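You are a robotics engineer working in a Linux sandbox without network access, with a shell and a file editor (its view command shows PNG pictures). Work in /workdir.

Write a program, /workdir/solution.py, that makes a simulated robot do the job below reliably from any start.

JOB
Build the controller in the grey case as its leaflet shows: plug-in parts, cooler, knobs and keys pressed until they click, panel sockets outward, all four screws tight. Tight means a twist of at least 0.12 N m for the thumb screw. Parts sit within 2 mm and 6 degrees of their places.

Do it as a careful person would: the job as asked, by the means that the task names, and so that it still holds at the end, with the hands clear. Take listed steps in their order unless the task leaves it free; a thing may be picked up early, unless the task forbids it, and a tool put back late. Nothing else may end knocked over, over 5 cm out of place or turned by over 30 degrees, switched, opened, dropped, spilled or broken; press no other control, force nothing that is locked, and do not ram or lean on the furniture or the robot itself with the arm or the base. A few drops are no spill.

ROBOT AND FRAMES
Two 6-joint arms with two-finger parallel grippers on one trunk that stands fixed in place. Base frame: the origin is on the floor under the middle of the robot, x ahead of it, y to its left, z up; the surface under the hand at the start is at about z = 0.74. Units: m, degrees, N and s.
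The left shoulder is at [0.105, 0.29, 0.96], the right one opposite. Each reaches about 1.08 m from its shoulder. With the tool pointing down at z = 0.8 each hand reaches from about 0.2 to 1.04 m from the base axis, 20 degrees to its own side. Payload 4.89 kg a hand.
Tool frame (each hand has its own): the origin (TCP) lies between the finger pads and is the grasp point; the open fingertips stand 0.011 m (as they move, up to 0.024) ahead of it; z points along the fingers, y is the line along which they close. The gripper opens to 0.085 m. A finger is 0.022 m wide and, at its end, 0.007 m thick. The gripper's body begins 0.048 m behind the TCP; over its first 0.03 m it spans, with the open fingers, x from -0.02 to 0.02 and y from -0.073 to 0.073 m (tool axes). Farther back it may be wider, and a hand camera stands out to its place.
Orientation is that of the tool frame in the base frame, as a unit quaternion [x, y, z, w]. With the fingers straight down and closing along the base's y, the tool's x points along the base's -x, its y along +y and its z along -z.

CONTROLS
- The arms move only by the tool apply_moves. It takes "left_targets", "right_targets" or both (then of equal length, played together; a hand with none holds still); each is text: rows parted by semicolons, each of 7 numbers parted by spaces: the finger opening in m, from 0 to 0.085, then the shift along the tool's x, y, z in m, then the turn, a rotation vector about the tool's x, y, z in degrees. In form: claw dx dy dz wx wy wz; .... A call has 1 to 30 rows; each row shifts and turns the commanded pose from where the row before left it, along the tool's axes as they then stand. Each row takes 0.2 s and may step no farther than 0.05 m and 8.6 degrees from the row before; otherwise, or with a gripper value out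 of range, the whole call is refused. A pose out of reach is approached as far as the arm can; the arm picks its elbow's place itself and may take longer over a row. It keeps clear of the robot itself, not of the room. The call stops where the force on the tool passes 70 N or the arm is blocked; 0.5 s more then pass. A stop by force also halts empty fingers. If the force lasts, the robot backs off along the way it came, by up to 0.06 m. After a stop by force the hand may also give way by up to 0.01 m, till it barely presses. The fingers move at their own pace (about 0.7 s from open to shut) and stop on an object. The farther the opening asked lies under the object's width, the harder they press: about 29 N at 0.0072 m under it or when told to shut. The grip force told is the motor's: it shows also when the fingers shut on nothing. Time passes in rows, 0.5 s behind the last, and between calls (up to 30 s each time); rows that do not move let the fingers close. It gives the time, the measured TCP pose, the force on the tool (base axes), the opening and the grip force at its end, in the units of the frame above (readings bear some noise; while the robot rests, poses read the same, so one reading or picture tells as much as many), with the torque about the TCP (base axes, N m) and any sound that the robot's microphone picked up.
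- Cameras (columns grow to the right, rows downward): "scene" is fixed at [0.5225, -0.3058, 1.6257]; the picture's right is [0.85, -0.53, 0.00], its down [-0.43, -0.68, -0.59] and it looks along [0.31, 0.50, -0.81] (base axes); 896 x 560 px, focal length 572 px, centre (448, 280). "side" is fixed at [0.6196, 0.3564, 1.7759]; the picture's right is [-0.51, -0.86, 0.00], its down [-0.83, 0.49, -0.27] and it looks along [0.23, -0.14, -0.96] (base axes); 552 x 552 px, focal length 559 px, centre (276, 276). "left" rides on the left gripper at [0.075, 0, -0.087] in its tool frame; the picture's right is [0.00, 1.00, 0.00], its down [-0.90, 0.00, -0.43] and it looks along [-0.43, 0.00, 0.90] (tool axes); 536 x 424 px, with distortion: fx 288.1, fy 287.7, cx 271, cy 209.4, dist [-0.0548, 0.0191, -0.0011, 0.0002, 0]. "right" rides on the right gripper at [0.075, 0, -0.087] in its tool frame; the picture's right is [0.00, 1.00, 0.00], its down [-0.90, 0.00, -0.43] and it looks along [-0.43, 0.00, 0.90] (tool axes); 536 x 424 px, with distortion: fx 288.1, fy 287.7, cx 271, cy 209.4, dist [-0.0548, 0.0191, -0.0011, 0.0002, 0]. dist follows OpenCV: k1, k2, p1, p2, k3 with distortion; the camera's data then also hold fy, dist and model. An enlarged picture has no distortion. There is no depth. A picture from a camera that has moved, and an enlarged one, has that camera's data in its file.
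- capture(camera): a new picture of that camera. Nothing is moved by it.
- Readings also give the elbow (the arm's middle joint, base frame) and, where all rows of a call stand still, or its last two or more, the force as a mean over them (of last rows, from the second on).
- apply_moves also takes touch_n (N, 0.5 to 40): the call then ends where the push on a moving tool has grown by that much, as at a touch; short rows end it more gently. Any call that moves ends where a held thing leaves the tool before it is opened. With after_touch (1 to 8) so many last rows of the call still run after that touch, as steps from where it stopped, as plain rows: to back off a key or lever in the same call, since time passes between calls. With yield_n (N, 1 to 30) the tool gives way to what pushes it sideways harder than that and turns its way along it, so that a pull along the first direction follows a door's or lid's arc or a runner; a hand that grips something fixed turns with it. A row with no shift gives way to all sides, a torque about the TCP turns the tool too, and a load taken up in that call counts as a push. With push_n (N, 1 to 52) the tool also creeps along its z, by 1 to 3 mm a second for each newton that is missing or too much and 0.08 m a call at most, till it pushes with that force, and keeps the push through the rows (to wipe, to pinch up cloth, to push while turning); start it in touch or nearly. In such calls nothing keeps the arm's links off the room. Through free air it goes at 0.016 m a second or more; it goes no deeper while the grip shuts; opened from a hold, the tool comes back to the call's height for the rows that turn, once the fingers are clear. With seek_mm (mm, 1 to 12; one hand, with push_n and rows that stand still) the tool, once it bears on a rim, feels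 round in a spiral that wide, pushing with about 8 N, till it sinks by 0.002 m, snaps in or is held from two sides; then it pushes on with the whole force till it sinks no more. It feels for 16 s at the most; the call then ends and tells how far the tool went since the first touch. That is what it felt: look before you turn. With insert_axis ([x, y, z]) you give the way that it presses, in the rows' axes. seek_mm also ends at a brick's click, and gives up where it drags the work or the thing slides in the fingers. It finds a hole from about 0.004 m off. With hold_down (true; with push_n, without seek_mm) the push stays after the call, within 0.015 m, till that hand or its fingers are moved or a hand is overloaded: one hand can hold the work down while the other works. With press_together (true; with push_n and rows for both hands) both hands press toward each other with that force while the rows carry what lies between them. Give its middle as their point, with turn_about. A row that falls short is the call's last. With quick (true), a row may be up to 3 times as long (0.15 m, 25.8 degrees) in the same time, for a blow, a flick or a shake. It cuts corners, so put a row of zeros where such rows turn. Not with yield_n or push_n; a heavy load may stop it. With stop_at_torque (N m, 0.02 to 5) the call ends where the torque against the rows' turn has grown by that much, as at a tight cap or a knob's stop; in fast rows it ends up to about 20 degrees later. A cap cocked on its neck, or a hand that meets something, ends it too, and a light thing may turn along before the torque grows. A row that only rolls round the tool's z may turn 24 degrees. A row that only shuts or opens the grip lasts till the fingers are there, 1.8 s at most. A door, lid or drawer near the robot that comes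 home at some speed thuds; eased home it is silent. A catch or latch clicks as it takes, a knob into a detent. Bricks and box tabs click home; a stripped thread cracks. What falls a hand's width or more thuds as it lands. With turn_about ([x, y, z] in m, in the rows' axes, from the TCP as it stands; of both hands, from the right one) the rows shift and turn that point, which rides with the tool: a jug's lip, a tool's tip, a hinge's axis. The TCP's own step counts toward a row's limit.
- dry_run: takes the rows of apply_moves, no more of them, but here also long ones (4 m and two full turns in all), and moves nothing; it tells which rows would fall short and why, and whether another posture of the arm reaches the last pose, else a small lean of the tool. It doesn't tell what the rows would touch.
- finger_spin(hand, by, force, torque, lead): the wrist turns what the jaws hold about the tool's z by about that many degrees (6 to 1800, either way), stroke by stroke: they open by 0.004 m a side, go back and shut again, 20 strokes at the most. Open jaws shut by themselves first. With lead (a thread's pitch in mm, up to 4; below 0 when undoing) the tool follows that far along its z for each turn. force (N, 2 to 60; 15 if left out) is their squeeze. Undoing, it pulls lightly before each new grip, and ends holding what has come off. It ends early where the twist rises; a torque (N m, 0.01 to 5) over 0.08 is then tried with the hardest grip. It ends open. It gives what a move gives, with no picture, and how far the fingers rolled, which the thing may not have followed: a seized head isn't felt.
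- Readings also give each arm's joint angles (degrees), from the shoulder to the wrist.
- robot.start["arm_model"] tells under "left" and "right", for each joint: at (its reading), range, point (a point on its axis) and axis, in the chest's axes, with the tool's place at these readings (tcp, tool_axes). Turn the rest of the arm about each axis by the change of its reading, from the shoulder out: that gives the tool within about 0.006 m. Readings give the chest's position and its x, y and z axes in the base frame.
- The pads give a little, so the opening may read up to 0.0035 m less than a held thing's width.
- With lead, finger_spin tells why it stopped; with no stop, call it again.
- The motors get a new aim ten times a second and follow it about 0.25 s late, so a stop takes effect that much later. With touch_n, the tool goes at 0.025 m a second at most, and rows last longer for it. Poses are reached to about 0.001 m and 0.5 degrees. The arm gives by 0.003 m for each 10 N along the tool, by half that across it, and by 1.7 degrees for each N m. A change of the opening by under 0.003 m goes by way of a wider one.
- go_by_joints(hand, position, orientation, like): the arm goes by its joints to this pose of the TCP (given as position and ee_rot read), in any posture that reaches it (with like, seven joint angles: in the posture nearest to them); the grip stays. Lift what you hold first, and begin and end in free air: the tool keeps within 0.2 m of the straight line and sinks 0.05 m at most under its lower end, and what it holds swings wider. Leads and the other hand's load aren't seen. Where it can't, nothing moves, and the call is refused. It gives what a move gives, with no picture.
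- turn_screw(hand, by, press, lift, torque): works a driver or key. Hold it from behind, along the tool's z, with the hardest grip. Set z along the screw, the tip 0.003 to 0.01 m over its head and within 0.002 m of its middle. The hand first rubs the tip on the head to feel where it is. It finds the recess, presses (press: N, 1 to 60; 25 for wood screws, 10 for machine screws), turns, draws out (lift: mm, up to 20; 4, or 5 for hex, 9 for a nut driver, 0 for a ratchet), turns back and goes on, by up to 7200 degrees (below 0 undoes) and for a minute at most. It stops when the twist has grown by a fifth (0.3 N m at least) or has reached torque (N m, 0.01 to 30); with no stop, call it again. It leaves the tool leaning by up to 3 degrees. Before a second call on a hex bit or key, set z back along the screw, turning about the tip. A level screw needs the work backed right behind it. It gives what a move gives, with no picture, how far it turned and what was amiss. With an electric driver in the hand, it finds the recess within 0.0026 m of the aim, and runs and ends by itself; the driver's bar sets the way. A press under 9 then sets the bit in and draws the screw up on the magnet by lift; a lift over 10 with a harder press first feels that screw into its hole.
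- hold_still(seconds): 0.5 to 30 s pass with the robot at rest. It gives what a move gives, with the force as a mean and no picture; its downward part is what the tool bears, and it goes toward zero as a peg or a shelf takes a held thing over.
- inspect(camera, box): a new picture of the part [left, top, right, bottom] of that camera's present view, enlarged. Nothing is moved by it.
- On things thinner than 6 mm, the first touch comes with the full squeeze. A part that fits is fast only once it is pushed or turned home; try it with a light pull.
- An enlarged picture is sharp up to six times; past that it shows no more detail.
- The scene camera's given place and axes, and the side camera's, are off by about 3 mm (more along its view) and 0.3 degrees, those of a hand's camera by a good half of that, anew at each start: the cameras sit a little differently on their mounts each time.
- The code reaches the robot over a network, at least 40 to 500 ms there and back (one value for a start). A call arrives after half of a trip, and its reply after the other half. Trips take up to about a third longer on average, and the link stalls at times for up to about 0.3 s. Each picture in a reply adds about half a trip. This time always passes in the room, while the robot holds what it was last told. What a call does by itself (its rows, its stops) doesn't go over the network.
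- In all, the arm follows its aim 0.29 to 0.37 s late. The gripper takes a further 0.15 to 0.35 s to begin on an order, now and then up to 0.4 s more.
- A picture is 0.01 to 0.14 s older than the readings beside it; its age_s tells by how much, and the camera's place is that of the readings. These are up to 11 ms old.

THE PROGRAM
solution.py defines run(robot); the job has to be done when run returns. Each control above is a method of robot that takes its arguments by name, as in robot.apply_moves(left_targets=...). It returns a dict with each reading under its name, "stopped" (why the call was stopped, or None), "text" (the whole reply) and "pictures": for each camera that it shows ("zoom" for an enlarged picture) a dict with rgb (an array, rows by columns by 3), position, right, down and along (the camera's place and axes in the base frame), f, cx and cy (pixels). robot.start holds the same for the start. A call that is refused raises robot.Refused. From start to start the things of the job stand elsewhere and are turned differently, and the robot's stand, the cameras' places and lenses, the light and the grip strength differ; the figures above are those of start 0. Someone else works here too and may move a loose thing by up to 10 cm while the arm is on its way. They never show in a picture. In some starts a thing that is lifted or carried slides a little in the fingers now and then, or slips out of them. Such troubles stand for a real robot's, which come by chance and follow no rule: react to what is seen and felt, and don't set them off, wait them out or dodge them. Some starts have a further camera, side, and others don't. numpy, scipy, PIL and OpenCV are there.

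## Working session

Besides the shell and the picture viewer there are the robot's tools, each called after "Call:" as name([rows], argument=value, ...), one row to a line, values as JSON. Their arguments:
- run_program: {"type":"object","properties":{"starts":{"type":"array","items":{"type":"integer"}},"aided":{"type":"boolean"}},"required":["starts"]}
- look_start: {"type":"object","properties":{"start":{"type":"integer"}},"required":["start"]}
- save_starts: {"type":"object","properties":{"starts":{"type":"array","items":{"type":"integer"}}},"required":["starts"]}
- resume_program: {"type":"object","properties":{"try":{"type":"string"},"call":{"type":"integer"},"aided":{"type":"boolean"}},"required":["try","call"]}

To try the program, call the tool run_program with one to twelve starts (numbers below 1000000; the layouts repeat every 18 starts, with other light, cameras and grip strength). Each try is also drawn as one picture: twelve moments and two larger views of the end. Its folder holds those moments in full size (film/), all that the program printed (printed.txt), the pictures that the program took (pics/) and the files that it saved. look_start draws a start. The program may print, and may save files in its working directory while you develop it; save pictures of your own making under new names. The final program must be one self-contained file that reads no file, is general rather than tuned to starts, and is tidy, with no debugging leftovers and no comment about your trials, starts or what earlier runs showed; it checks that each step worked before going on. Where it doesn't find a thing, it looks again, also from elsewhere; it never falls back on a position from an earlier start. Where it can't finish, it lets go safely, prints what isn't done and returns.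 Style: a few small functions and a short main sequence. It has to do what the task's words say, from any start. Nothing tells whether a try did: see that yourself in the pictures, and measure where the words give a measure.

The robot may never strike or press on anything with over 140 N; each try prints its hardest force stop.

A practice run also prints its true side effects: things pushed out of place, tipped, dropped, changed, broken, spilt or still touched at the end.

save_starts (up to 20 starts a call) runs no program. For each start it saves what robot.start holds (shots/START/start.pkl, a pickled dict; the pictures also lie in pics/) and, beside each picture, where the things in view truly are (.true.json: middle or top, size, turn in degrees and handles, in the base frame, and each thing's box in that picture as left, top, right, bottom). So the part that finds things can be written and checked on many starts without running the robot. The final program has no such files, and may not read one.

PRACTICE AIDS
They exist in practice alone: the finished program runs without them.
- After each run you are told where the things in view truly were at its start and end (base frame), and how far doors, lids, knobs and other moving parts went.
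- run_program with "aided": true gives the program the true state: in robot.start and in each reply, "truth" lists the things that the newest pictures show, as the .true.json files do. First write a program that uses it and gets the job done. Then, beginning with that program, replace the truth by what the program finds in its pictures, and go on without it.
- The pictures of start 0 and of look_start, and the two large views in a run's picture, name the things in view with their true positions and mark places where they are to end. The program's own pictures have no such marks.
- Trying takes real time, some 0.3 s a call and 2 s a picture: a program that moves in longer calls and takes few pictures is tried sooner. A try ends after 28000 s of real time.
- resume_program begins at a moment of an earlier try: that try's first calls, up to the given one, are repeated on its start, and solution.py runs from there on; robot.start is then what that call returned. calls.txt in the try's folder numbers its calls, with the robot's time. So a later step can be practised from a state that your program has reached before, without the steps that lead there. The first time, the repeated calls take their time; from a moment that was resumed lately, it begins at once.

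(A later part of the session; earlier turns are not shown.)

```bash
cd /workdir && cat s/a_base.py s/b_shape.py s/c_model.py
```

```text
"""Builds the controller in the grey case as its leaflet shows.

Lengths are in mm, angles in degrees, poses are 4 x 4 matrices. Each thing has its own frame:
x to the right, y to the back, z up. The left hand builds; the right one helps to slide things.
"""
import itertools
from collections import namedtuple
from dataclasses import dataclass, field
from functools import lru_cache

import cv2
import numpy as np
from numpy.linalg import inv, norm
from scipy.optimize import least_squares
from scipy.spatial.transform import Rotation

TABLE, TABLE_EDGE, LEAFLET = 740, 578, 1020
SHOULDER = np.array([60, 420, 960])
DOWN = np.diag([-1.0, 1, -1, 1])


class Trouble(Exception):
    """A step did not work, but may be tried again."""


class DeadEnd(Exception):
    """The job cannot go on."""


# ---------------------------------------------------------------- poses

def frame(x=0, y=0, z=0, yaw=0, pitch=0, roll=0):
    pose = np.eye(4)
    pose[:3, :3] = Rotation.from_euler('ZYX', [yaw, pitch, roll], degrees=True).as_matrix()
    pose[:3, 3] = x, y, z
    return pose


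def twist(step):
    """The pose of a shift and a rotation vector."""
    pose = np.eye(4)
    pose[:3, :3] = Rotation.from_rotvec(step[3:], degrees=True).as_matrix()
    pose[:3, 3] = step[:3]
    return pose


def between(a, b):
    """The shift and the rotation vector from pose a to pose b, in a's axes."""
    step = inv(a) @ b
    return np.r_[step[:3, 3], Rotation.from_matrix(step[:3, :3]).as_rotvec(degrees=True)]


def carried(pose, points):
    return np.asarray(points, float) @ pose[:3, :3].T + pose[:3, 3]


def heading(pose):
    return np.degrees(np.arctan2(pose[1, 0], pose[0, 0]))


def raised(pose, by):
    return frame(z=by) @ pose


def tool(x, y, z, yaw=0, lean=0):
    """A tool pose with the fingers down; they point along the heading yaw by the lean."""
    return frame(x, y, z, yaw, -lean) @ DOWN


def path(stations, step):
    """The poses, one a row, along straight lines from the first station through the others."""
    poses = []
    for start, goal in zip(stations, stations[1:]):
        way = between(start, goal)
        n = int(np.ceil(max(norm(way[:3]) / step, norm(way[3:]) / min(8, step / 2), 0.01)))
        poses += [start @ twist(way * i / n) for i in range(1, n + 1)]
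    return poses


def tip(gap):
    """How far the fingertips stand ahead of the TCP."""
    return np.interp(gap, [0, 20, 40, 60, 85], [24.6, 24.7, 23.1, 19.6, 11.7])


# ---------------------------------------------------------------- arms

Posture = namedtuple('Posture', 'short roll heading forearm bend')


def posture(pose):
    """For a pose of the left tool: how far the arm is short of it, the wrist's roll, the arm's heading,
    the forearm's end, and the sine of the wrist's bend."""
    wrist = carried(pose, (0, 0, -242)) - SHOULDER
    turn = np.arctan2(wrist[1], wrist[0]) + np.arcsin(134 / norm(wrist[:2]))
    across = np.array([-np.sin(turn), np.cos(turn), 0])
    bend = norm(np.cross(pose[:3, 2], across))
    link = np.cross(pose[:3, 2], across) / bend
    roll = np.arctan2(-link @ pose[:3, 1], -link @ pose[:3, 0])
    end = wrist + 134 * across - 100 * link
    return Posture(norm(end) - 812, np.degrees(roll), np.degrees(turn), SHOULDER + end, bend)


def within_reach(pose):
    """The pose, drawn toward the shoulder as far as it must be."""
    way = pose[:2, 3] - SHOULDER[:2]
    return frame(*-1.1 * max(posture(pose).short, 0) * way / norm(way)) @ pose


class Hand:
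    """One arm: its commanded pose (aim), its measured pose (at), its fingers and the width they hold."""

    def __init__(self, robot, side):
        self.robot, self.side, self.clicks, self.held = robot, side, 0, 0
        self.read(robot.start)
        self.aim, self.opening = self.at, min(self.gap, 85)

    def read(self, reply):
        self.at = frame(*np.multiply(reply[self.side + '_position'], 1000))
        self.at[:3, :3] = Rotation.from_quat(reply[self.side + '_ee_rot']).as_matrix()
        self.force = np.array(reply[self.side + '_ft_force'])
        self.gap = reply[self.side + '_finger_gap'] * 1000
        self.stopped, self.text = reply.get('stopped'), reply.get('text', '')
        self.clicks += 'snap' in self.text.partition('heard')[2] or 'click' in self.text.partition('heard')[2]

    @property
    def pose(self):
        return self.at

    def rows(self, poses):
        steps = [between(a, b) for a, b in zip([self.aim, *poses], poses)]
        return '; '.join(' '.join(f'{v:.6f}' for v in [self.opening / 1000, *s[:3] / 1000, *s[3:]]) for s in steps)

    def move(self, *goals, opening=None, step=40, rest=0, **options):
        """Goes through the goals; tells whether it got to the end."""
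        self.opening = self.opening if opening is None else opening
        poses = path([self.aim, *(goals or [self.aim])], step)
        return play({self: poses + poses[-1:] * rest}, **options)

    def grip(self, opening):
        self.held = 0
        self.move(opening=opening)

    def take(self, width):
        """Shuts the fingers on a thing of this width."""
        opening = self.opening
        self.grip(0)
        if self.gap < 1 or abs(self.gap - width) > 3.5:
            self.grip(opening)
            raise Trouble('the fingers did not get the part as they should')
        self.held = self.gap

    def settle(self, goal, within=0.45):
        """Each move lands a little off, so it bobs up and down till it stands right over the goal."""
        for i in range(14):
            self.move(raised(goal, 0.7 * (-1) ** i))
            if i:
                self.aim = self.aim @ twist(between(self.aim, self.at) * 0.35)
            if norm((goal - self.at)[:2, 3]) < within:
                return

    def feel(self, goal, step=1.5, force=4):
        """Goes slowly to the goal or till it touches; gives how far it stays short."""
        self.move(goal, step=step, rest=1, touch_n=force)
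        return norm((goal - self.aim)[:3, 3])

    def push(self, force, goal, **options):
        """Creeps along the fingers with this force till it gets no farther, then eases off.

        Gives how far it stays short of the goal.
        """
        for _ in range(5):
            before, clicks = self.at, self.clicks
            self.move(rest=9, push_n=force, **options)
            if options or self.clicks > clicks or between(before, self.at)[2] < 0.5 or between(goal, self.at)[2] > 2:
                break
        for _ in range(3):
            if self.force @ self.at[:3, 2] < -3:
                self.move(rest=7, push_n=1)
        self.aim = self.at
        return between(self.at, goal)[2]


def play(paths, **options):
    """Plays one path for each hand, together."""
    n = max(map(len, paths.values()))
    paths = {hand: poses + poses[-1:] * (n - len(poses)) for hand, poses in paths.items()}
    for i in range(0, n, 30):
        rows = {hand.side + '_targets': hand.rows(poses[i:i + 30]) for hand, poses in paths.items()}
        reply = next(iter(paths)).robot.apply_moves(**rows, **options)
        cut_short = reply['stopped'] or 'out of reach' in reply['text']
        for hand, poses in paths.items():
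            hand.read(reply)
            hand.aim = hand.at if cut_short else poses[:i + 30][-1]
            if hand.held and (hand.gap < 0.6 * hand.held or 'left the tool' in reply['text']):
                hand.held = 0
                raise Trouble('the part has slipped out of the fingers')
        if cut_short:
            return False
    return True


# ---------------------------------------------------------------- shapes

@dataclass(eq=False)
class Shape:
    """Samples on a thing's edges, and boxes (images of the unit cube) that fill it.

    A sample is a point, the edge's direction there, +1 or -1 where the left of it is known to be the brighter
    or the darker side, and the radius of a round side whose axis it lies on.
    """
    edges: np.ndarray = field(default_factory=lambda: np.zeros((0, 8)))
    boxes: np.ndarray = field(default_factory=lambda: np.zeros((0, 4, 4)))

    def __add__(self, other):
        return Shape(np.r_[self.edges, other.edges], np.r_[self.boxes, other.boxes])

    def at(self, pose):
        edges = np.c_[carried(pose, self.edges[:, :3]), self.edges[:, 3:6] @ pose[:3, :3].T, self.edges[:, 6:]]
        return Shape(edges, pose @ self.boxes)

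    def facing(self, eye):
        """The samples, those of round sides moved out to the outline that the eye sees."""
        out, edges = np.cross(self.edges[:, 3:6], self.edges[:, :3] - eye), self.edges.copy()
        edges[:, :3] += out / norm(out, axis=1)[:, None] * edges[:, 7:]
        return edges

    def hides(self, points, eye):
        back = inv(self.boxes)
        ray = (eye - points) / norm(eye - points, axis=1)[:, None]
        start = back[:, :3, :3] @ points.T + back[:, :3, 3:]
        way = back[:, :3, :3] @ ray.T + 1e-12
        a, b = (-0.5 - start) / way, (0.5 - start) / way
        return (np.maximum(a, b).min(1) > np.maximum(np.minimum(a, b).max(1), 0) + 0.6).any(0)

    def skin(self, step):
        """Points all over the boxes' faces."""
        points = []
        for box in self.boxes:
            x, y, z = (np.linspace(-0.5, 0.5, int(side / step) + 2) for side in norm(box[:3, :3], axis=0))
            for face in (x[[0, -1]], y, z), (x, y[[0, -1]], z), (x, y, z[[0, -1]]):
                points.append(carried(box, np.stack(np.meshgrid(*face), -1).reshape(-1, 3)))
        return np.concatenate(points)

    def bounds(self):
        """The middle and the radius."""
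        points = self.skin(20)
        return (points.min(0) + points.max(0)) / 2, norm(np.ptp(points, axis=0)) / 2


def join(shapes):
    return sum(shapes, Shape())


def line(a, b, bright=0, radius=0):
    a, b = np.array(a, float), np.array(b, float)
    n = int(np.sqrt(norm(b - a)) * 1.5) + 1
    along = (np.arange(n)[:, None] + 1) / (n + 1)
    return Shape(np.c_[a + (b - a) * along, np.tile([*(b - a) / norm(b - a), bright, radius], (n, 1))])


def corners(x, y, z, width, depth):
    return [(x + i * width / 2, y + j * depth / 2, z) for i, j in ((-1, -1), (1, -1), (1, 1), (-1, 1))]


def rim(x, y, z, width, depth, bright=0):
    c = corners(x, y, z, width, depth)
    return join(line(c[i - 1], c[i], bright) for i in range(4))


def circle(x, y, z, radius, bright=0):
    n = int(8 + 2.5 * radius)
    c, s = np.cos(np.arange(n) * 2 * np.pi / n), np.sin(np.arange(n) * 2 * np.pi / n)
    return Shape(np.c_[x + radius * c, y + radius * s, np.full(n, z), -s, c, np.tile([0, bright, 0], (n, 1))])


def solid(x, y, width, depth, bottom, top, yaw=0):
    return Shape(boxes=(frame(x, y, (bottom + top) / 2, yaw) @ np.diag([width, depth, top - bottom, 1]))[None])


def block(x, y, width, depth, bottom, top):
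    posts = join(line(c, (*c[:2], top)) for c in corners(x, y, bottom, width, depth))
    return rim(x, y, top, width, depth) + rim(x, y, bottom, width, depth) + posts + solid(x, y, width, depth, bottom, top)


def pillow(width, depth, bottom, top, radius):
    """A block with round edges."""
    edges = block(0, 0, width - 2 * radius, depth - 2 * radius, bottom + radius, top - radius).edges
    cores = join(solid(0, 0, width - 2 * a, depth - 2 * b, bottom + c, top - c) for a, b, c in radius - radius * np.eye(3))
    return Shape(np.concatenate([edges + np.eye(8)[7] * side * radius for side in (1, -1)]), cores.boxes)


def drum(x, y, radius, bottom, top, bulge=0):
    return (circle(x, y, top, radius) + circle(x, y, bottom, radius) +
            join(line((x, y, bottom), (x, y, top), 0, side * (radius + bulge)) for side in (1, -1)) +
            join(solid(x, y, 1.96 * radius, 0.5 * radius, bottom, top, yaw) for yaw in range(0, 180, 30)))


def gripper(gap):
    end = tip(gap)
    fingers = join(solid(0, side * (gap / 2 + 3.7), 23, 8, end - 40, end + 0.5) +
                   solid(0, side * (gap / 2 + 8), 24, 14, end - 45, end - 5) +
                   solid(0, side * (gap / 2 + 38), 38, 74, -140, end - 42) for side in (1, -1))
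    return fingers + solid(0, 0, 40, 150, -140, -40)


@lru_cache(None)
def gripper_skin(width, opening):
    """Points on the closing gripper in three lots, each with the room it needs beside and below it."""
    end, stroke = tip(width), (opening - width) / 2

    def fingers(thickness, front, back):
        return join(solid(0, side * (width + stroke + thickness) / 2, 22, stroke + thickness, end - back, end - front)
                    for side in (1, -1))

    body = (solid(0, 0, 40, opening + 68, end - 55, end - 40) + solid(0, 0, 40, 146, -80, end - 55) +
            solid(0, 0, 80, 100, -280, -80) + solid(75, 0, 74, 50, -125, -64))
    return (fingers(6.5, 0, 6.5).skin(3.5), 1, 0.2), (fingers(12.5, 6.5, 40).skin(4), 1, 0.2), (body.skin(13), 7, 2)


# ---------------------------------------------------------------- the things

QUARTERS = list(itertools.product((1, -1), repeat=2))
SHAFTS = [(-54, 51.3), (-17, 47.3), (17, 47.3), (54, 51.3)]
SOCKETS = [(-56, 32, 29.6), (54, 32, 21.6), (-56, -4, 19.6)]

BOARD = (rim(0, 0, 0, 164, 104) + solid(0, 0, 164, 104, -1.6, 0) +
         rim(0, -6, 15, 29.1, 18.9) + solid(0, -6, 29.4, 19.4, 0, 14.8) + rim(52, -5, 2, 17.4, 17.4) +
         join(circle(s * 75, s * 45, 0, 4.26, 1) + circle(s * 75, s * 45, 0, 2.4, -1) +
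              rim(s * 16, 31, 7.2, 8.1, 33.6, 1) + solid(s * 16, 31, 8, 33.6, 0, 7.2) for s in (1, -1)) +
         join(rim(x, y, 7.2, w, 13.6) + rim(x, y, 0, w, 13.6) + solid(x, y, w, 13.6, 0, 7.2) for x, y, w in SOCKETS) +
         join(circle(x, -36, top, 1.33) + solid(x, -36, 9, 9, 0, top - 7) +
              rim(x, -36, 8, 12.8, 12.8) + solid(x, -36, 12.8, 12.8, 0, 8) for x, top in SHAFTS))

CASE = (solid(0, 0, 200, 148, 0, 5) + rim(89.6, 0, 19.3, 12.6, 46.2) + solid(84.3, 0, 2, 46, 0, 19.3) +
        join(line((s * 100, -74, 48), (s * 100, 74, 48)) + line((s * 96, -54, 48), (s * 96, 54, 48)) +
             line((-84, s * 74, 5), (84, s * 74, 5)) + solid(s * 98, 0, 4, 148, 0, 48) for s in (1, -1)) +
        join(circle(s * 92, t * 60, 48, 2.4, -1) + circle(s * 75, t * 45, 10.5, 4.9) + solid(s * 92, t * 64, 16, 20, 0, 48) +
             line((s * 84, t * 54, 48), (s * 84, t * 67, 48)) + line((s * 84, t * 54, 48), (s * 96, t * 54, 48)) +
             line((s * 84, t * 74, 48), (s * 100, t * 74, 48)) + line((s * 84, t * 67.1, 48), (s * 96, t * 67.1, 48)) +
             line((s * 84, t * 74, 5), (s * 84, t * 74, 48)) for s, t in QUARTERS))

COVER = (rim(0, 0, 0, 200, 148) + solid(0, 0, 200, 148, -4, 0) + rim(0, 12, 16, 70, 26, 1) +
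         rim(0, 12, 0, 83.4, 39.4, -1) + rim(0, 12, 16, 83, 39) + solid(0, 12, 83, 39, 0, 15.8) +
         join(circle(s * 92, t * 60, 0, 2.45, -1) for s, t in QUARTERS) +
         join(circle(x, -36, 0, 5.15, -1) for x, _ in SHAFTS))

BATTERY = (pillow(28.7, 14.8, -24.6, 0, 5) + block(0, 0, 15.6, 7.9, -30.6, -24.6) +
           join(line((-9, s * 7.5, z), (9, s * 7.5, z)) + line((s * 14.5, -3, z), (s * 14.5, 3, z))
                for s in (1, -1) for z in (-11.5, -14.1)))
BRICK = block(0, 0, 31.6, 19.2, -18.8, 0) + rim(0, 0, 0, 23.9, 12.9, 1) + block(0, 0, 23.7, 7.6, -24.7, -18.8)
RELAY = block(0, 0, 20.6, 15.2, -22.9, 0) + rim(0, 0, 0, 5.9, 9.9, 1) + block(0, 0, 13.5, 8, -28.7, -22.9)
CARD = block(0, 0, 35.7, 2.3, -21.9, 0) + block(0, 0, 17.6, 7.7, -14.7, -4.2) + block(0, 0, 27.4, 2.2, -27.4, -21.9)
FAN = block(0, 0, 9.7, 39.8, -39.9, 0) + (
    circle(0, 0, 4.85, 18.9) + circle(0, 0, -4.85, 18.9) + circle(0, 0, 4.4, 7.6, 1) +
    rim(0, 0, -4.85, 1.6, 37) + rim(0, 0, -4.85, 37, 1.6)).at(frame(z=-20, pitch=90))
COOLER = (block(0, 0, 21.7, 21.7, -22, -18.5) + solid(0, 0, 21.6, 21.5, -18.5, -0.2) +
          join(rim(x, 0, 0, 1.2, 21.7, 1) + join(line((x + s * 0.6, t * 10.85, -18.5), (x + s * 0.6, t * 10.85, 0))
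                                                 for s, t in QUARTERS) for x in np.linspace(-10.25, 10.25, 6)) +
          join(drum(s * 16, 0, 4.55, -21.9, -18) + circle(s * 16, 0, -18, 1.74, -1) + solid(s * 16, 0, 3, 3, -29.4, -22)
               for s in (1, -1)))
SCREW = drum(0, 0, 7.5, -11.8, 0, 0.4) + drum(0, 0, 1.8, -21, -11.8)
KNOB = drum(0, 0, 9.9, -17, 0, 0.3) + circle(0, 0, 0, 6.83, 1) + circle(0, 0, -17, 3, 1)
KEY = drum(0, 0, 7.2, -12.7, 0, 0.3) + circle(0, 0, -4.2, 7.5) + circle(0, 0, -12.7, 3.1, 1)


def panel(places, width, height, z, side):
    sockets = join(block(x, 0, width, height, 1.25, 6.3) + rim(x, 0, 6.3, width - 5.3, height - 4, -1) for x in places)
    return block(0, 0, 186.6, 2.5, -42, 0) + sockets.at(frame(z=z, roll=-90 * side))


def pad(width, depth):
    return rim(0, 0, 0, width, depth) + solid(0, 0, width, depth, -13, 0)


def stand(width, depth):
    return solid(0, 0, width, depth, 0, 4) + join(solid(s * (width / 2 - 5), 0, 10, depth, 0, 14) for s in (1, -1))


SAME = (np.eye(4),)
HALF_TURNS = (frame(), frame(yaw=180))
ALL_ROUND = tuple(frame(yaw=yaw) for yaw in range(0, 360, 30))
FAN_TURNS = tuple(frame(z=-20, roll=roll) @ frame(z=20) for roll in range(0, 360, 90))


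@dataclass(eq=False)
class Thing:
    """Something on the bench. It lies at offset in the frame of its base, or of the robot if it has none.

    A thing that stands alone is sought by its colour, in a plan drawn at the given level above the table.
    """
    name: str
    shape: Shape
    size: tuple = None
    colour: str = None
    level: float = 0
    base: object = None
    offset: np.ndarray = None

    @property
    def pose(self):
        return self.base.pose @ self.offset if self.base else self.offset

    @property
    def root(self):
        return self.base.root if isinstance(self.base, Thing) else self


@dataclass(eq=False)
class Part(Thing):
    """A thing that waits at home, a thing and a pose on it, to be built in at seat in its host's frame.

    grasp is the tool's pose on it, width what the fingers then span, top its height between them, lead the
    height over the seat at which it meets its guides, and alike the turns that leave it as it is.
    A flat part has an end: the x and z up to which the right hand may hold it.
    """
    home: tuple = None
    host: Thing = None
    seat: np.ndarray = None
    grasp: np.ndarray = None
    width: float = 0
    top: float = 0
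    lead: float = 0
    alike: tuple = SAME
    latches: bool = True
    stands: bool = True
    end: tuple = None
    astray: bool = False
    pinch: tuple = None

    @property
    def home_pose(self):
        return self.home[0].pose @ self.home[1]


def make_things():
    """All things by name, with the parts in the leaflet's order."""
    things = {}

    def add(thing):
        things[thing.name] = thing
        return thing

    def part(name, shape, home, host, seat, width, depth, lead, alike=SAME, side=90, x=0, y=0, **more):
        base, offset = (None, None) if 'size' in more else home
        return add(Part(name, shape, base=base, offset=offset, home=home, host=host, seat=seat, width=width,
                        grasp=tool(x, y, tip(width) - depth, side), lead=lead, alike=alike, **more))

    case = add(Thing('case', CASE, (200, 148), 'grey'))
    left = add(Thing('parts pad', pad(150, 180), (150, 180), 'pink', 13))
    right = add(Thing('panel pad', pad(210, 140), (210, 140), 'pink', 13))
    board = part('board', BOARD, (add(Thing('board stand', stand(114, 84))), frame(z=15.9)), case, frame(z=12), 30, -4, 9,
                 y=-6, top=15, latches=False, size=(164, 104), colour='green', level=15.9)
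    part('battery', BATTERY, (left, frame(48, 7.7, 25.1)), board, frame(54, 32, 32.2), 29, 16, 7, HALF_TURNS)
    part('power brick', BRICK, (left, frame(0, 7.7, 19.2)), board, frame(-56, 32, 26.2), 32, 14, 7, HALF_TURNS)
    part('relay', RELAY, (left, frame(-48, 7.7, 23.3, 90)), board, frame(-56, -4, 30.2), 21, 16, 7, HALF_TURNS)
    for name, x, socket in ('red card', 0, 16), ('blue card', -48, -16):
        part(name, CARD, (left, frame(x, 61.7, 22.1, 90)), board, frame(socket, 31, 29.2, 90), 8, 16, 7, HALF_TURNS, 0,
             stands=False, end=(13.5, -13.7))
    part('fan', FAN, (left, frame(48, 61.7, 30)), case, frame(90.5, 0, 45), 40, 18, 15, FAN_TURNS, 0, -8.3, latches=False)
    part('cooler', COOLER, (left, frame(-38, -50, 22.1)), board, frame(52, -5, 24), 22, 12, 8, HALF_TURNS)
    for name, shape, y, groove in (('black panel', panel((-45, 45), 29.9, 11, -19.4, 1), 50.2, 69.8),
                                   ('blue panel', panel((-55, -25, 25, 55), 16, 9.6, -18.2, -1), 10.8, -69.8)):
        part(name, shape, (right, frame(0.8, y, 32)), case, frame(0, groove, 47), 2.5, 14, 43, side=0,
             latches=False, stands=False, end=(77, -21))
    cover = part('cover', COVER, (add(Thing('cover stand', stand(124, 110))), frame(z=18.2)), case, frame(z=52), 40, -3, 16,
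                 side=0, y=12, top=16, latches=False, size=(200, 148), colour='grey', level=18.2)
    for i, (s, t) in enumerate([(-1, 1), (1, -1), (1, 1), (-1, -1)]):
        part(f'screw {i + 1}', SCREW, (right, frame(34 * i - 87.2, -40.4, 12.3)), cover, frame(s * 92, t * 60, 12),
             16, 9, 10, ALL_ROUND, latches=False, stands=False)
    for name, x, shaft in ('left knob', 50.7, -54), ('right knob', 87.6, 54):
        part(name, KNOB, (right, frame(x, -40.4, 17.3)), cover, frame(shaft, -36, 18.5), 21, 11, 11, ALL_ROUND, 0)
    for name, x, shaft in ('red key', 52, 17), ('green key', 14, -17):
        part(name, KEY, (left, frame(x, -50, 13.1)), cover, frame(shaft, -36, 14), 15, 9, 7, ALL_ROUND)
    return things
```

```bash
cd /workdir && cat s/d_see.py s/e_find.py
```

```text
# ---------------------------------------------------------------- seeing

MOUNT = np.array([[0, -0.9027, -0.4302, 75], [1, 0, 0, 0], [0, -0.4302, 0.9027, -87], [0, 0, 0, 1]])
FLAT = np.array([10, 10, 0, 0, 0, 5])
Fit = namedtuple('Fit', 'pose error share count')


class Picture:
    """One undistorted picture of the hand's camera."""

    def __init__(self, data, gap):
        self.image = cv2.GaussianBlur(np.asarray(data['rgb'], np.float32), (0, 0), 0.8)
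        self.pose = frame(*np.multiply(data['position'], 1000))
        self.pose[:3, :3] = Rotation.from_matrix(np.transpose([data['right'], data['down'], data['along']])).as_matrix()
        self.focal, self.centre = data['f'], np.array([data['cx'], data['cy']]) - 0.5
        self.tool = self.pose @ inv(MOUNT)
        self.fingers = gripper(gap).at(self.tool)

    def project(self, points, error):
        """Pixels of the points; error holds the mount's shift and turn and the focal length's excess in per cent."""
        seen = carried(inv(self.pose @ twist(error[:6])), points)
        return seen[:, :2] / np.maximum(seen[:, 2:], 1) * self.focal * (1 + error[6] / 100) + self.centre

    def shows(self, points, error, around):
        pixels = self.project(points, error)
        inside = ((pixels > 5) & (pixels < np.array(self.image.shape[1::-1]) - 6)).all(1)
        inside[inside] = ~(around + self.fingers).hides(points[inside], self.pose[:3, 3])
        return inside

    def sample(self, pixels):
        return cv2.remap(self.image, pixels.astype(np.float32), None, cv2.INTER_LINEAR, borderMode=cv2.BORDER_REPLICATE)


def profiles(picture, shape, pose, error, around, span):
    """For the visible samples: the contrast across the edge at each half pixel up to span away, and how far
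    the edge moves across itself with each of the pose's six and the camera's seven numbers."""
    edges = shape.facing(carried(inv(pose), picture.pose[:3, 3]))
    edges = edges[picture.shows(carried(pose, edges[:, :3]), error, around + shape.at(pose))]
    if not len(edges):
        return np.zeros((0, 4 * span + 1)), np.zeros((0, 13))

    def project(points, step):
        return picture.project(carried(pose @ twist(step[:6]), points), error + step[6:])

    pixels = project(edges[:, :3], np.zeros(13))
    along = project(edges[:, :3] + 0.1 * edges[:, 3:6], np.zeros(13)) - pixels
    along /= norm(along, axis=1)[:, None]
    across = np.c_[along[:, 1], -along[:, 0]]
    rates = np.transpose([((project(edges[:, :3], step) - pixels) * across).sum(1) * 100 for step in np.eye(13) / 100])
    offsets = np.arange(-2 * span - 1, 2 * span + 2)[:, None] / 2
    colour = sum(picture.sample((pixels + k * along)[:, None] + offsets * across[:, None]) for k in (-2, 0, 2)) / 3
    change = colour[:, 2:] - colour[:, :-2]
    return norm(change, axis=2) * (edges[:, 6:7] * change.sum(2) >= 0), rates


def peaks(contrast):
    """The offset in pixels and the height of each profile's peak, near ones preferred."""
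    n, rows = contrast.shape[1], np.arange(len(contrast))
    inner = contrast[:, 1:-1]
    is_peak = (inner >= contrast[:, :-2]) & (inner >= contrast[:, 2:])
    k = (np.sqrt(inner) * is_peak * np.exp(-np.linspace(-1, 1, n - 2) ** 2)).argmax(1) + 1
    a, b, c = contrast[rows, k - 1], contrast[rows, k], contrast[rows, k + 1]
    shift = np.clip((a - c) / np.minimum(a - 2 * b + c, -1e-6), -1, 1) / 2
    return (k + shift - n // 2) / 2, b * is_peak[rows, k - 1]


def best_step(contrast, rates, reach, free):
    """Tries a grid of steps that move the edges by up to reach pixels; gives the one that meets most contrast."""
    gains = np.maximum(np.percentile(abs(rates[:, free]), 90, axis=0), 0.5)
    grid = np.zeros((21 ** len(free), 13))
    grid[:, free] = np.array(list(itertools.product(np.linspace(-reach, reach, 21), repeat=len(free)))) / gains
    strength = cv2.GaussianBlur(np.sqrt(np.minimum(contrast, 25)), (0, 0), reach / 6, sigmaY=0.01)
    n = contrast.shape[1]
    k = np.clip(np.rint(2 * grid @ rates.T).astype(int) + n // 2, 0, n - 1)
    return grid[strength[np.arange(len(rates)), k].sum(1).argmax()]


def fit(pictures, shape, pose, error, around=Shape(), doubt=FLAT, reach=0, spans=(5, 3, 3, 3)):
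    """Lays the shape's edges on the pictures, after a search of up to reach pixels.

    doubt holds the spread of the pose's six numbers and, to calibrate, of the camera's seven.
    Gives the pose, the camera's error, the share of the visible samples that lie on an edge, and their number.
    """
    doubt = np.r_[doubt, np.zeros(13 - len(doubt))]
    total, share = np.zeros(13), 0
    for i, span in enumerate([2 * reach] * (reach > 0) + list(spans)):
        found = [profiles(p, shape, pose, error, around, span) for p in pictures]
        contrast, rates = (np.concatenate(part) for part in zip(*found))
        if len(rates) < 12:
            return Fit(pose, error, 0, 0)
        if reach and i == 0:
            some = slice(None, None, len(rates) // 400 + 1)
            step = best_step(contrast[some], rates[some], reach, [k for k in np.argsort(-doubt[:6])[:3] if doubt[k]])
        else:
            offset, height = peaks(contrast)
            step, scaled = np.zeros(13), rates * doubt
            for _ in range(6):
                weight = np.clip(height / 6 - 0.3, 0, 1) / (1 + ((offset - rates @ step) * 5 / span) ** 2)
                normal = scaled.T * weight
                step = doubt * np.linalg.solve(normal @ scaled + np.eye(13), normal @ offset - total / (doubt + 1e-9))
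            share = np.mean((abs(offset - rates @ step) < span / 3) & (height > 3))
        pose, error, total = pose @ twist(step[:6]), error + step[6:], total + step
    return Fit(pose, error, share, len(rates))


PLAN = np.stack(np.meshgrid(np.arange(500, 1100, 3), np.arange(-300, 700, 3)), -1)


def plan(pictures, error, z):
    """The bench from straight above, each spot taken from the nearest picture that shows it."""
    points = np.c_[PLAN.reshape(-1, 2), np.full(PLAN.size // 2, z)]
    image, nearest = np.zeros((len(points), 3), np.float32), np.full(len(points), np.inf)
    for picture in pictures:
        distance = norm(points - picture.pose[:3, 3], axis=1)
        use = picture.shows(points, error, Shape()) & (distance < nearest)
        image[use] = picture.sample(picture.project(points, error).reshape(PLAN.shape)).reshape(-1, 3)[use]
        nearest[use] = distance[use]
    return image.reshape(*PLAN.shape[:2], 3)


def colours(image):
    r, g, b = np.moveaxis(image + 1, -1, 0)
    return {'pink': r > 1.2 * g, 'green': (g > 1.06 * r) & (g > 1.04 * b),
            'grey': (r < 1.15 * g) & (b < 1.18 * r) & (g < 1.3 * r) & (g > 2)}


def likely_places(mask, size, z):
    """The few poses at which a rectangle of this size best covers the mask and has little of it around."""
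    x, y = np.meshgrid(*[np.arange(-48, 49) * 3.0] * 2)
    yaws, scores = np.arange(-150, -29, 3), []
    for c, s in zip(np.cos(np.radians(yaws)), np.sin(np.radians(yaws))):
        out = np.maximum(abs(c * x + s * y) - size[0] / 2, abs(c * y - s * x) - size[1] / 2)
        kernel = np.select([out < -15, out < 0, out < 15], [0.5, 1, -1]).astype(np.float32)
        scores.append(cv2.filter2D(mask.astype(np.float32), -1, kernel, borderType=cv2.BORDER_CONSTANT))
    best, turn = np.max(scores, 0), np.argmax(scores, 0)
    for _ in range(3):
        spot = np.unravel_index(best.argmax(), best.shape)
        yield frame(*PLAN[spot], z, yaws[turn[spot]])
        best[norm(PLAN - PLAN[spot], axis=2) < 90] = -np.inf


def change(before, after, error, z):
    """A plan of how much each spot differs between two pictures from the same place."""
    def excess(a, b):
        return norm(np.maximum(np.maximum(a - cv2.dilate(b, None), cv2.erode(b, None) - a), 0), axis=2)

    a, b = (plan([picture], error, z) for picture in (before, after))
    seen = cv2.erode(np.uint8(a.any(2) & b.any(2)), np.ones((9, 9))) > 0
    a, b = (cv2.GaussianBlur(image * 130 / np.median(image[seen]), (0, 0), 1) for image in (a, b))
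    return np.sqrt(np.clip(np.maximum(excess(a, b), excess(b, a)) - 6, 0, 60)) * seen


def hot_spots(heat, radius):
    """The middles of the patches of about this radius, the hottest first."""
    heat = cv2.GaussianBlur(heat, (0, 0), radius / 7)
    while heat.max() > 0.25:
        spot = PLAN[np.unravel_index(heat.argmax(), heat.shape)]
        yield spot
        heat[norm(PLAN - spot, axis=2) < radius + 12] = 0


def edge_maps(picture, cell):
    """How well each spot, in cells of so many pixels, lies on an edge of each of twelve directions."""
    dy, dx = np.gradient(picture.image, axis=(0, 1))
    slopes = [norm(dx * np.sin(a) - dy * np.cos(a), axis=2) for a in np.radians(np.arange(0, 180, 15, np.float32))]
    maps = []
    for k in range(12):
        edge = cv2.dilate(np.maximum(slopes[k] - 1.5 * slopes[k - 6] - 0.3, 0), np.ones((int(cell) | 1,) * 2))
        small = cv2.resize(edge / (edge + 3), None, fx=1 / cell, fy=1 / cell, interpolation=cv2.INTER_AREA)
        maps.append(cv2.GaussianBlur(small, (0, 0), 1))
    return np.array(maps) - 0.5 * np.mean(maps, axis=0)


def likely_turns(part):
    """Turns about the part's middle, in even steps, with those left out that look the same."""
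    middle, radius = part.shape.bounds()
    round_part = part.alike is ALL_ROUND
    for tilt in range(0, 31 if part.size else 181, 15 if round_part or part.size else 30):
        level = tilt % 180 == 0
        spins = 1 if round_part or level else 4 * int(np.ceil(3 * np.sin(np.radians(tilt))))
        for spin in np.linspace(0, 360, spins, endpoint=False)[:(spins + 1) // 2 if part.alike is HALF_TURNS else None]:
            for yaw in range(0, 1 if round_part and level else 360, 15 if radius < 50 else 6):
                yield frame(yaw=yaw, roll=tilt) @ frame(yaw=spin) @ frame(*-middle)


def search(pictures, shape, turns, places, room, error, cell):
    """For each turn of the shape, the place at which its edges best meet those of the pictures; gives the best.

    room tells how far the shape may reach down from each place.
    """
    middle, views, found = places.mean(0), [], []
    for picture in pictures:
        pixels = cell * picture.focal / carried(inv(picture.pose), middle)[2]
        spots = np.rint((picture.project(places, error) + 0.5) / pixels - 0.5).astype(int)
        maps = np.pad(edge_maps(picture, pixels), ((0, 0), (250, 250), (250, 250)))
        windows = np.lib.stride_tricks.sliding_window_view(maps, np.ptp(spots, axis=0)[::-1] + 1, axis=(1, 2))
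        views.append((picture, pixels, windows, spots.min(0) + 250, (spots - spots.min(0)).T))
    for turn in turns:
        placed = shape.at(frame(*middle) @ turn)
        score = np.where(middle[2] - placed.edges[:, 2].min() < room, 0.0, -9)
        for picture, pixels, windows, corner, spots in views:
            edges = placed.facing(picture.pose[:3, 3])
            edges = edges[~placed.hides(edges[:, :3], picture.pose[:3, 3])]
            edges = edges[::len(edges) // 150 + 1]
            at = picture.project(edges[:, :3], error)
            along = picture.project(edges[:, :3] + edges[:, 3:6], error) - at
            k = np.rint(np.degrees(np.arctan2(along[:, 1], along[:, 0])) / 15).astype(int) % 12
            x, y = (np.rint((at - picture.project(middle[None], error)) / pixels).astype(int) + corner).T
            score += windows[k, y, x].mean(0)[spots[1], spots[0]]
        found.append((score.max(), places[score.argmax()], turn))
    best = []
    for _, place, turn in sorted(found, key=lambda entry: -entry[0]):
        if len(best) < 18 and sum(norm(place - other) < 5 * cell for other, _ in best) < 8:
            best.append((place, turn))
    return [frame(*place) @ turn for place, turn in best]


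def best_fit(pictures, part, guesses, error, around, accept):
    """Fits the part from each guess, and the best once more turned over each way; gives the best that is accepted."""
    centre = frame(*part.shape.bounds()[0])
    shape = part.shape.at(inv(centre))

    def best(poses):
        fits = [fit(pictures, shape, pose @ centre, error, around, [5, 5, 5, 12, 12, 12], spans=(14, 10, 7, 5, 4, 4))
                for pose in poses]
        fits = [found._replace(pose=found.pose @ inv(centre)) for found in fits]
        return max(filter(accept, fits), key=lambda found: found.count * (found.share - 0.4), default=None)

    found = best(guesses)
    flips = frame(), frame(yaw=180), frame(pitch=180), frame(roll=180)
    return found and (best([found.pose @ centre @ flip @ inv(centre) for flip in flips]) or found)


def looks_red(pictures, part, pose, error):
    points = carried(pose, part.shape.skin(3))
    seen = np.concatenate([picture.sample(picture.project(points, error)[None])[0] for picture in pictures])
    return np.median(seen[:, 0] / (seen[:, 1] + 1)) > 1.15


class Relief:
    """How high things stand over each square millimetre of the bench."""
    CORNER = np.array([450, -350])

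    def __init__(self, shape, table):
        self.table, self.heights = table, np.full((1100, 750), table, np.float32)
        self.heights[:, :TABLE_EDGE - self.CORNER[0]] = 0
        self.heights[:, LEAFLET - self.CORNER[0]:] += 100
        cube = list(itertools.product((0.5, -0.5), repeat=3))
        for points in sorted((carried(box, cube) for box in shape.boxes), key=lambda points: points[:, 2].max()):
            outline = cv2.convexHull(np.int32(np.rint(points[:, :2]) - self.CORNER))
            cv2.fillConvexPoly(self.heights, outline, float(points[:, 2].max()))
        self.grown = {0: self.heights}

    def under(self, points, margin=0):
        """The greatest height within the margin around each point; with a margin below zero, the least."""
        if margin not in self.grown:
            disc = cv2.getStructuringElement(cv2.MORPH_ELLIPSE, (2 * abs(margin) + 1,) * 2)
            self.grown[margin] = (cv2.dilate if margin > 0 else cv2.erode)(self.heights, disc)
        cells = np.clip(np.rint(points[..., :2]).astype(int) - self.CORNER, 0, (749, 1099))
        return self.grown[margin][cells[..., 1], cells[..., 0]]

    def clears(self, poses, width, opening):
        """For which of these tool poses the gripper, closing from the opening to the width, touches nothing."""
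        free = np.ones(len(poses), bool)
        for points, margin, rise in gripper_skin(round(width), round(opening)):
            placed = points @ poses[free, :3, :3].transpose(0, 2, 1) + poses[free, None, :3, 3]
            free[free] = (placed[..., 2] > self.under(placed, margin) + rise).all(1)
        return free

    def reaches(self, pose):
        arm = posture(pose)
        return arm.short < -3 and abs(arm.roll) < 168 and arm.bend > 0.55 and arm.forearm[2] > self.under(arm.forearm, 60) + 70


def sight(pictures, bench, part, spot):
    """The part's best fit near the spot in these pictures, or None."""
    middle, radius = part.shape.bounds()
    cell, span = np.clip(radius / 14, 1, 4), 24 + 0.35 * radius
    relief, across = bench.relief(part, fixed=True), np.arange(-span, span, cell)
    levels = np.arange(bench.table + 3, max(relief.under(spot, 40), bench.table) + 30, 2 * cell)
    places = np.stack(np.meshgrid(spot[0] + across, spot[1] + across, levels), -1).reshape(-1, 3)
    twins = [carried(other.pose, other.shape.bounds()[0]) for other in bench.parts
             if other is not part and 0.7 < other.shape.bounds()[1] / radius < 1.4]

    skin = part.shape.skin(radius / 6)

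    def vacant(points):
        return np.all([norm(points - twin, axis=-1) > 11 for twin in twins], axis=0)

    def accept(found):
        points = carried(found.pose, skin)
        sunk = np.mean(points[:, 2] < relief.under(points, -1) - 2.5)
        possible = sunk < 0.4 and vacant(carried(found.pose, middle)) and not (part.size and found.pose[2, 2] < 0.5)
        return possible and found.share > 0.4 and found.count > 100 and (
            part.shape not in (CARD, KEY) or looks_red(pictures, part, found.pose, bench.error) == ('red' in part.name))

    room = (places[:, 2] + 2 * cell - relief.under(places, -int(radius / 2))) * vacant(places)
    guesses = search(pictures, part.shape, likely_turns(part), places, room, bench.error, cell)
    guesses += [pose for pose in (part.pose, part.home_pose, part.host.pose @ part.seat) if norm(pose[:2, 3] - spot) < span + 15]
    return best_fit(pictures, part, guesses, bench.error, bench.around(part), accept)
```

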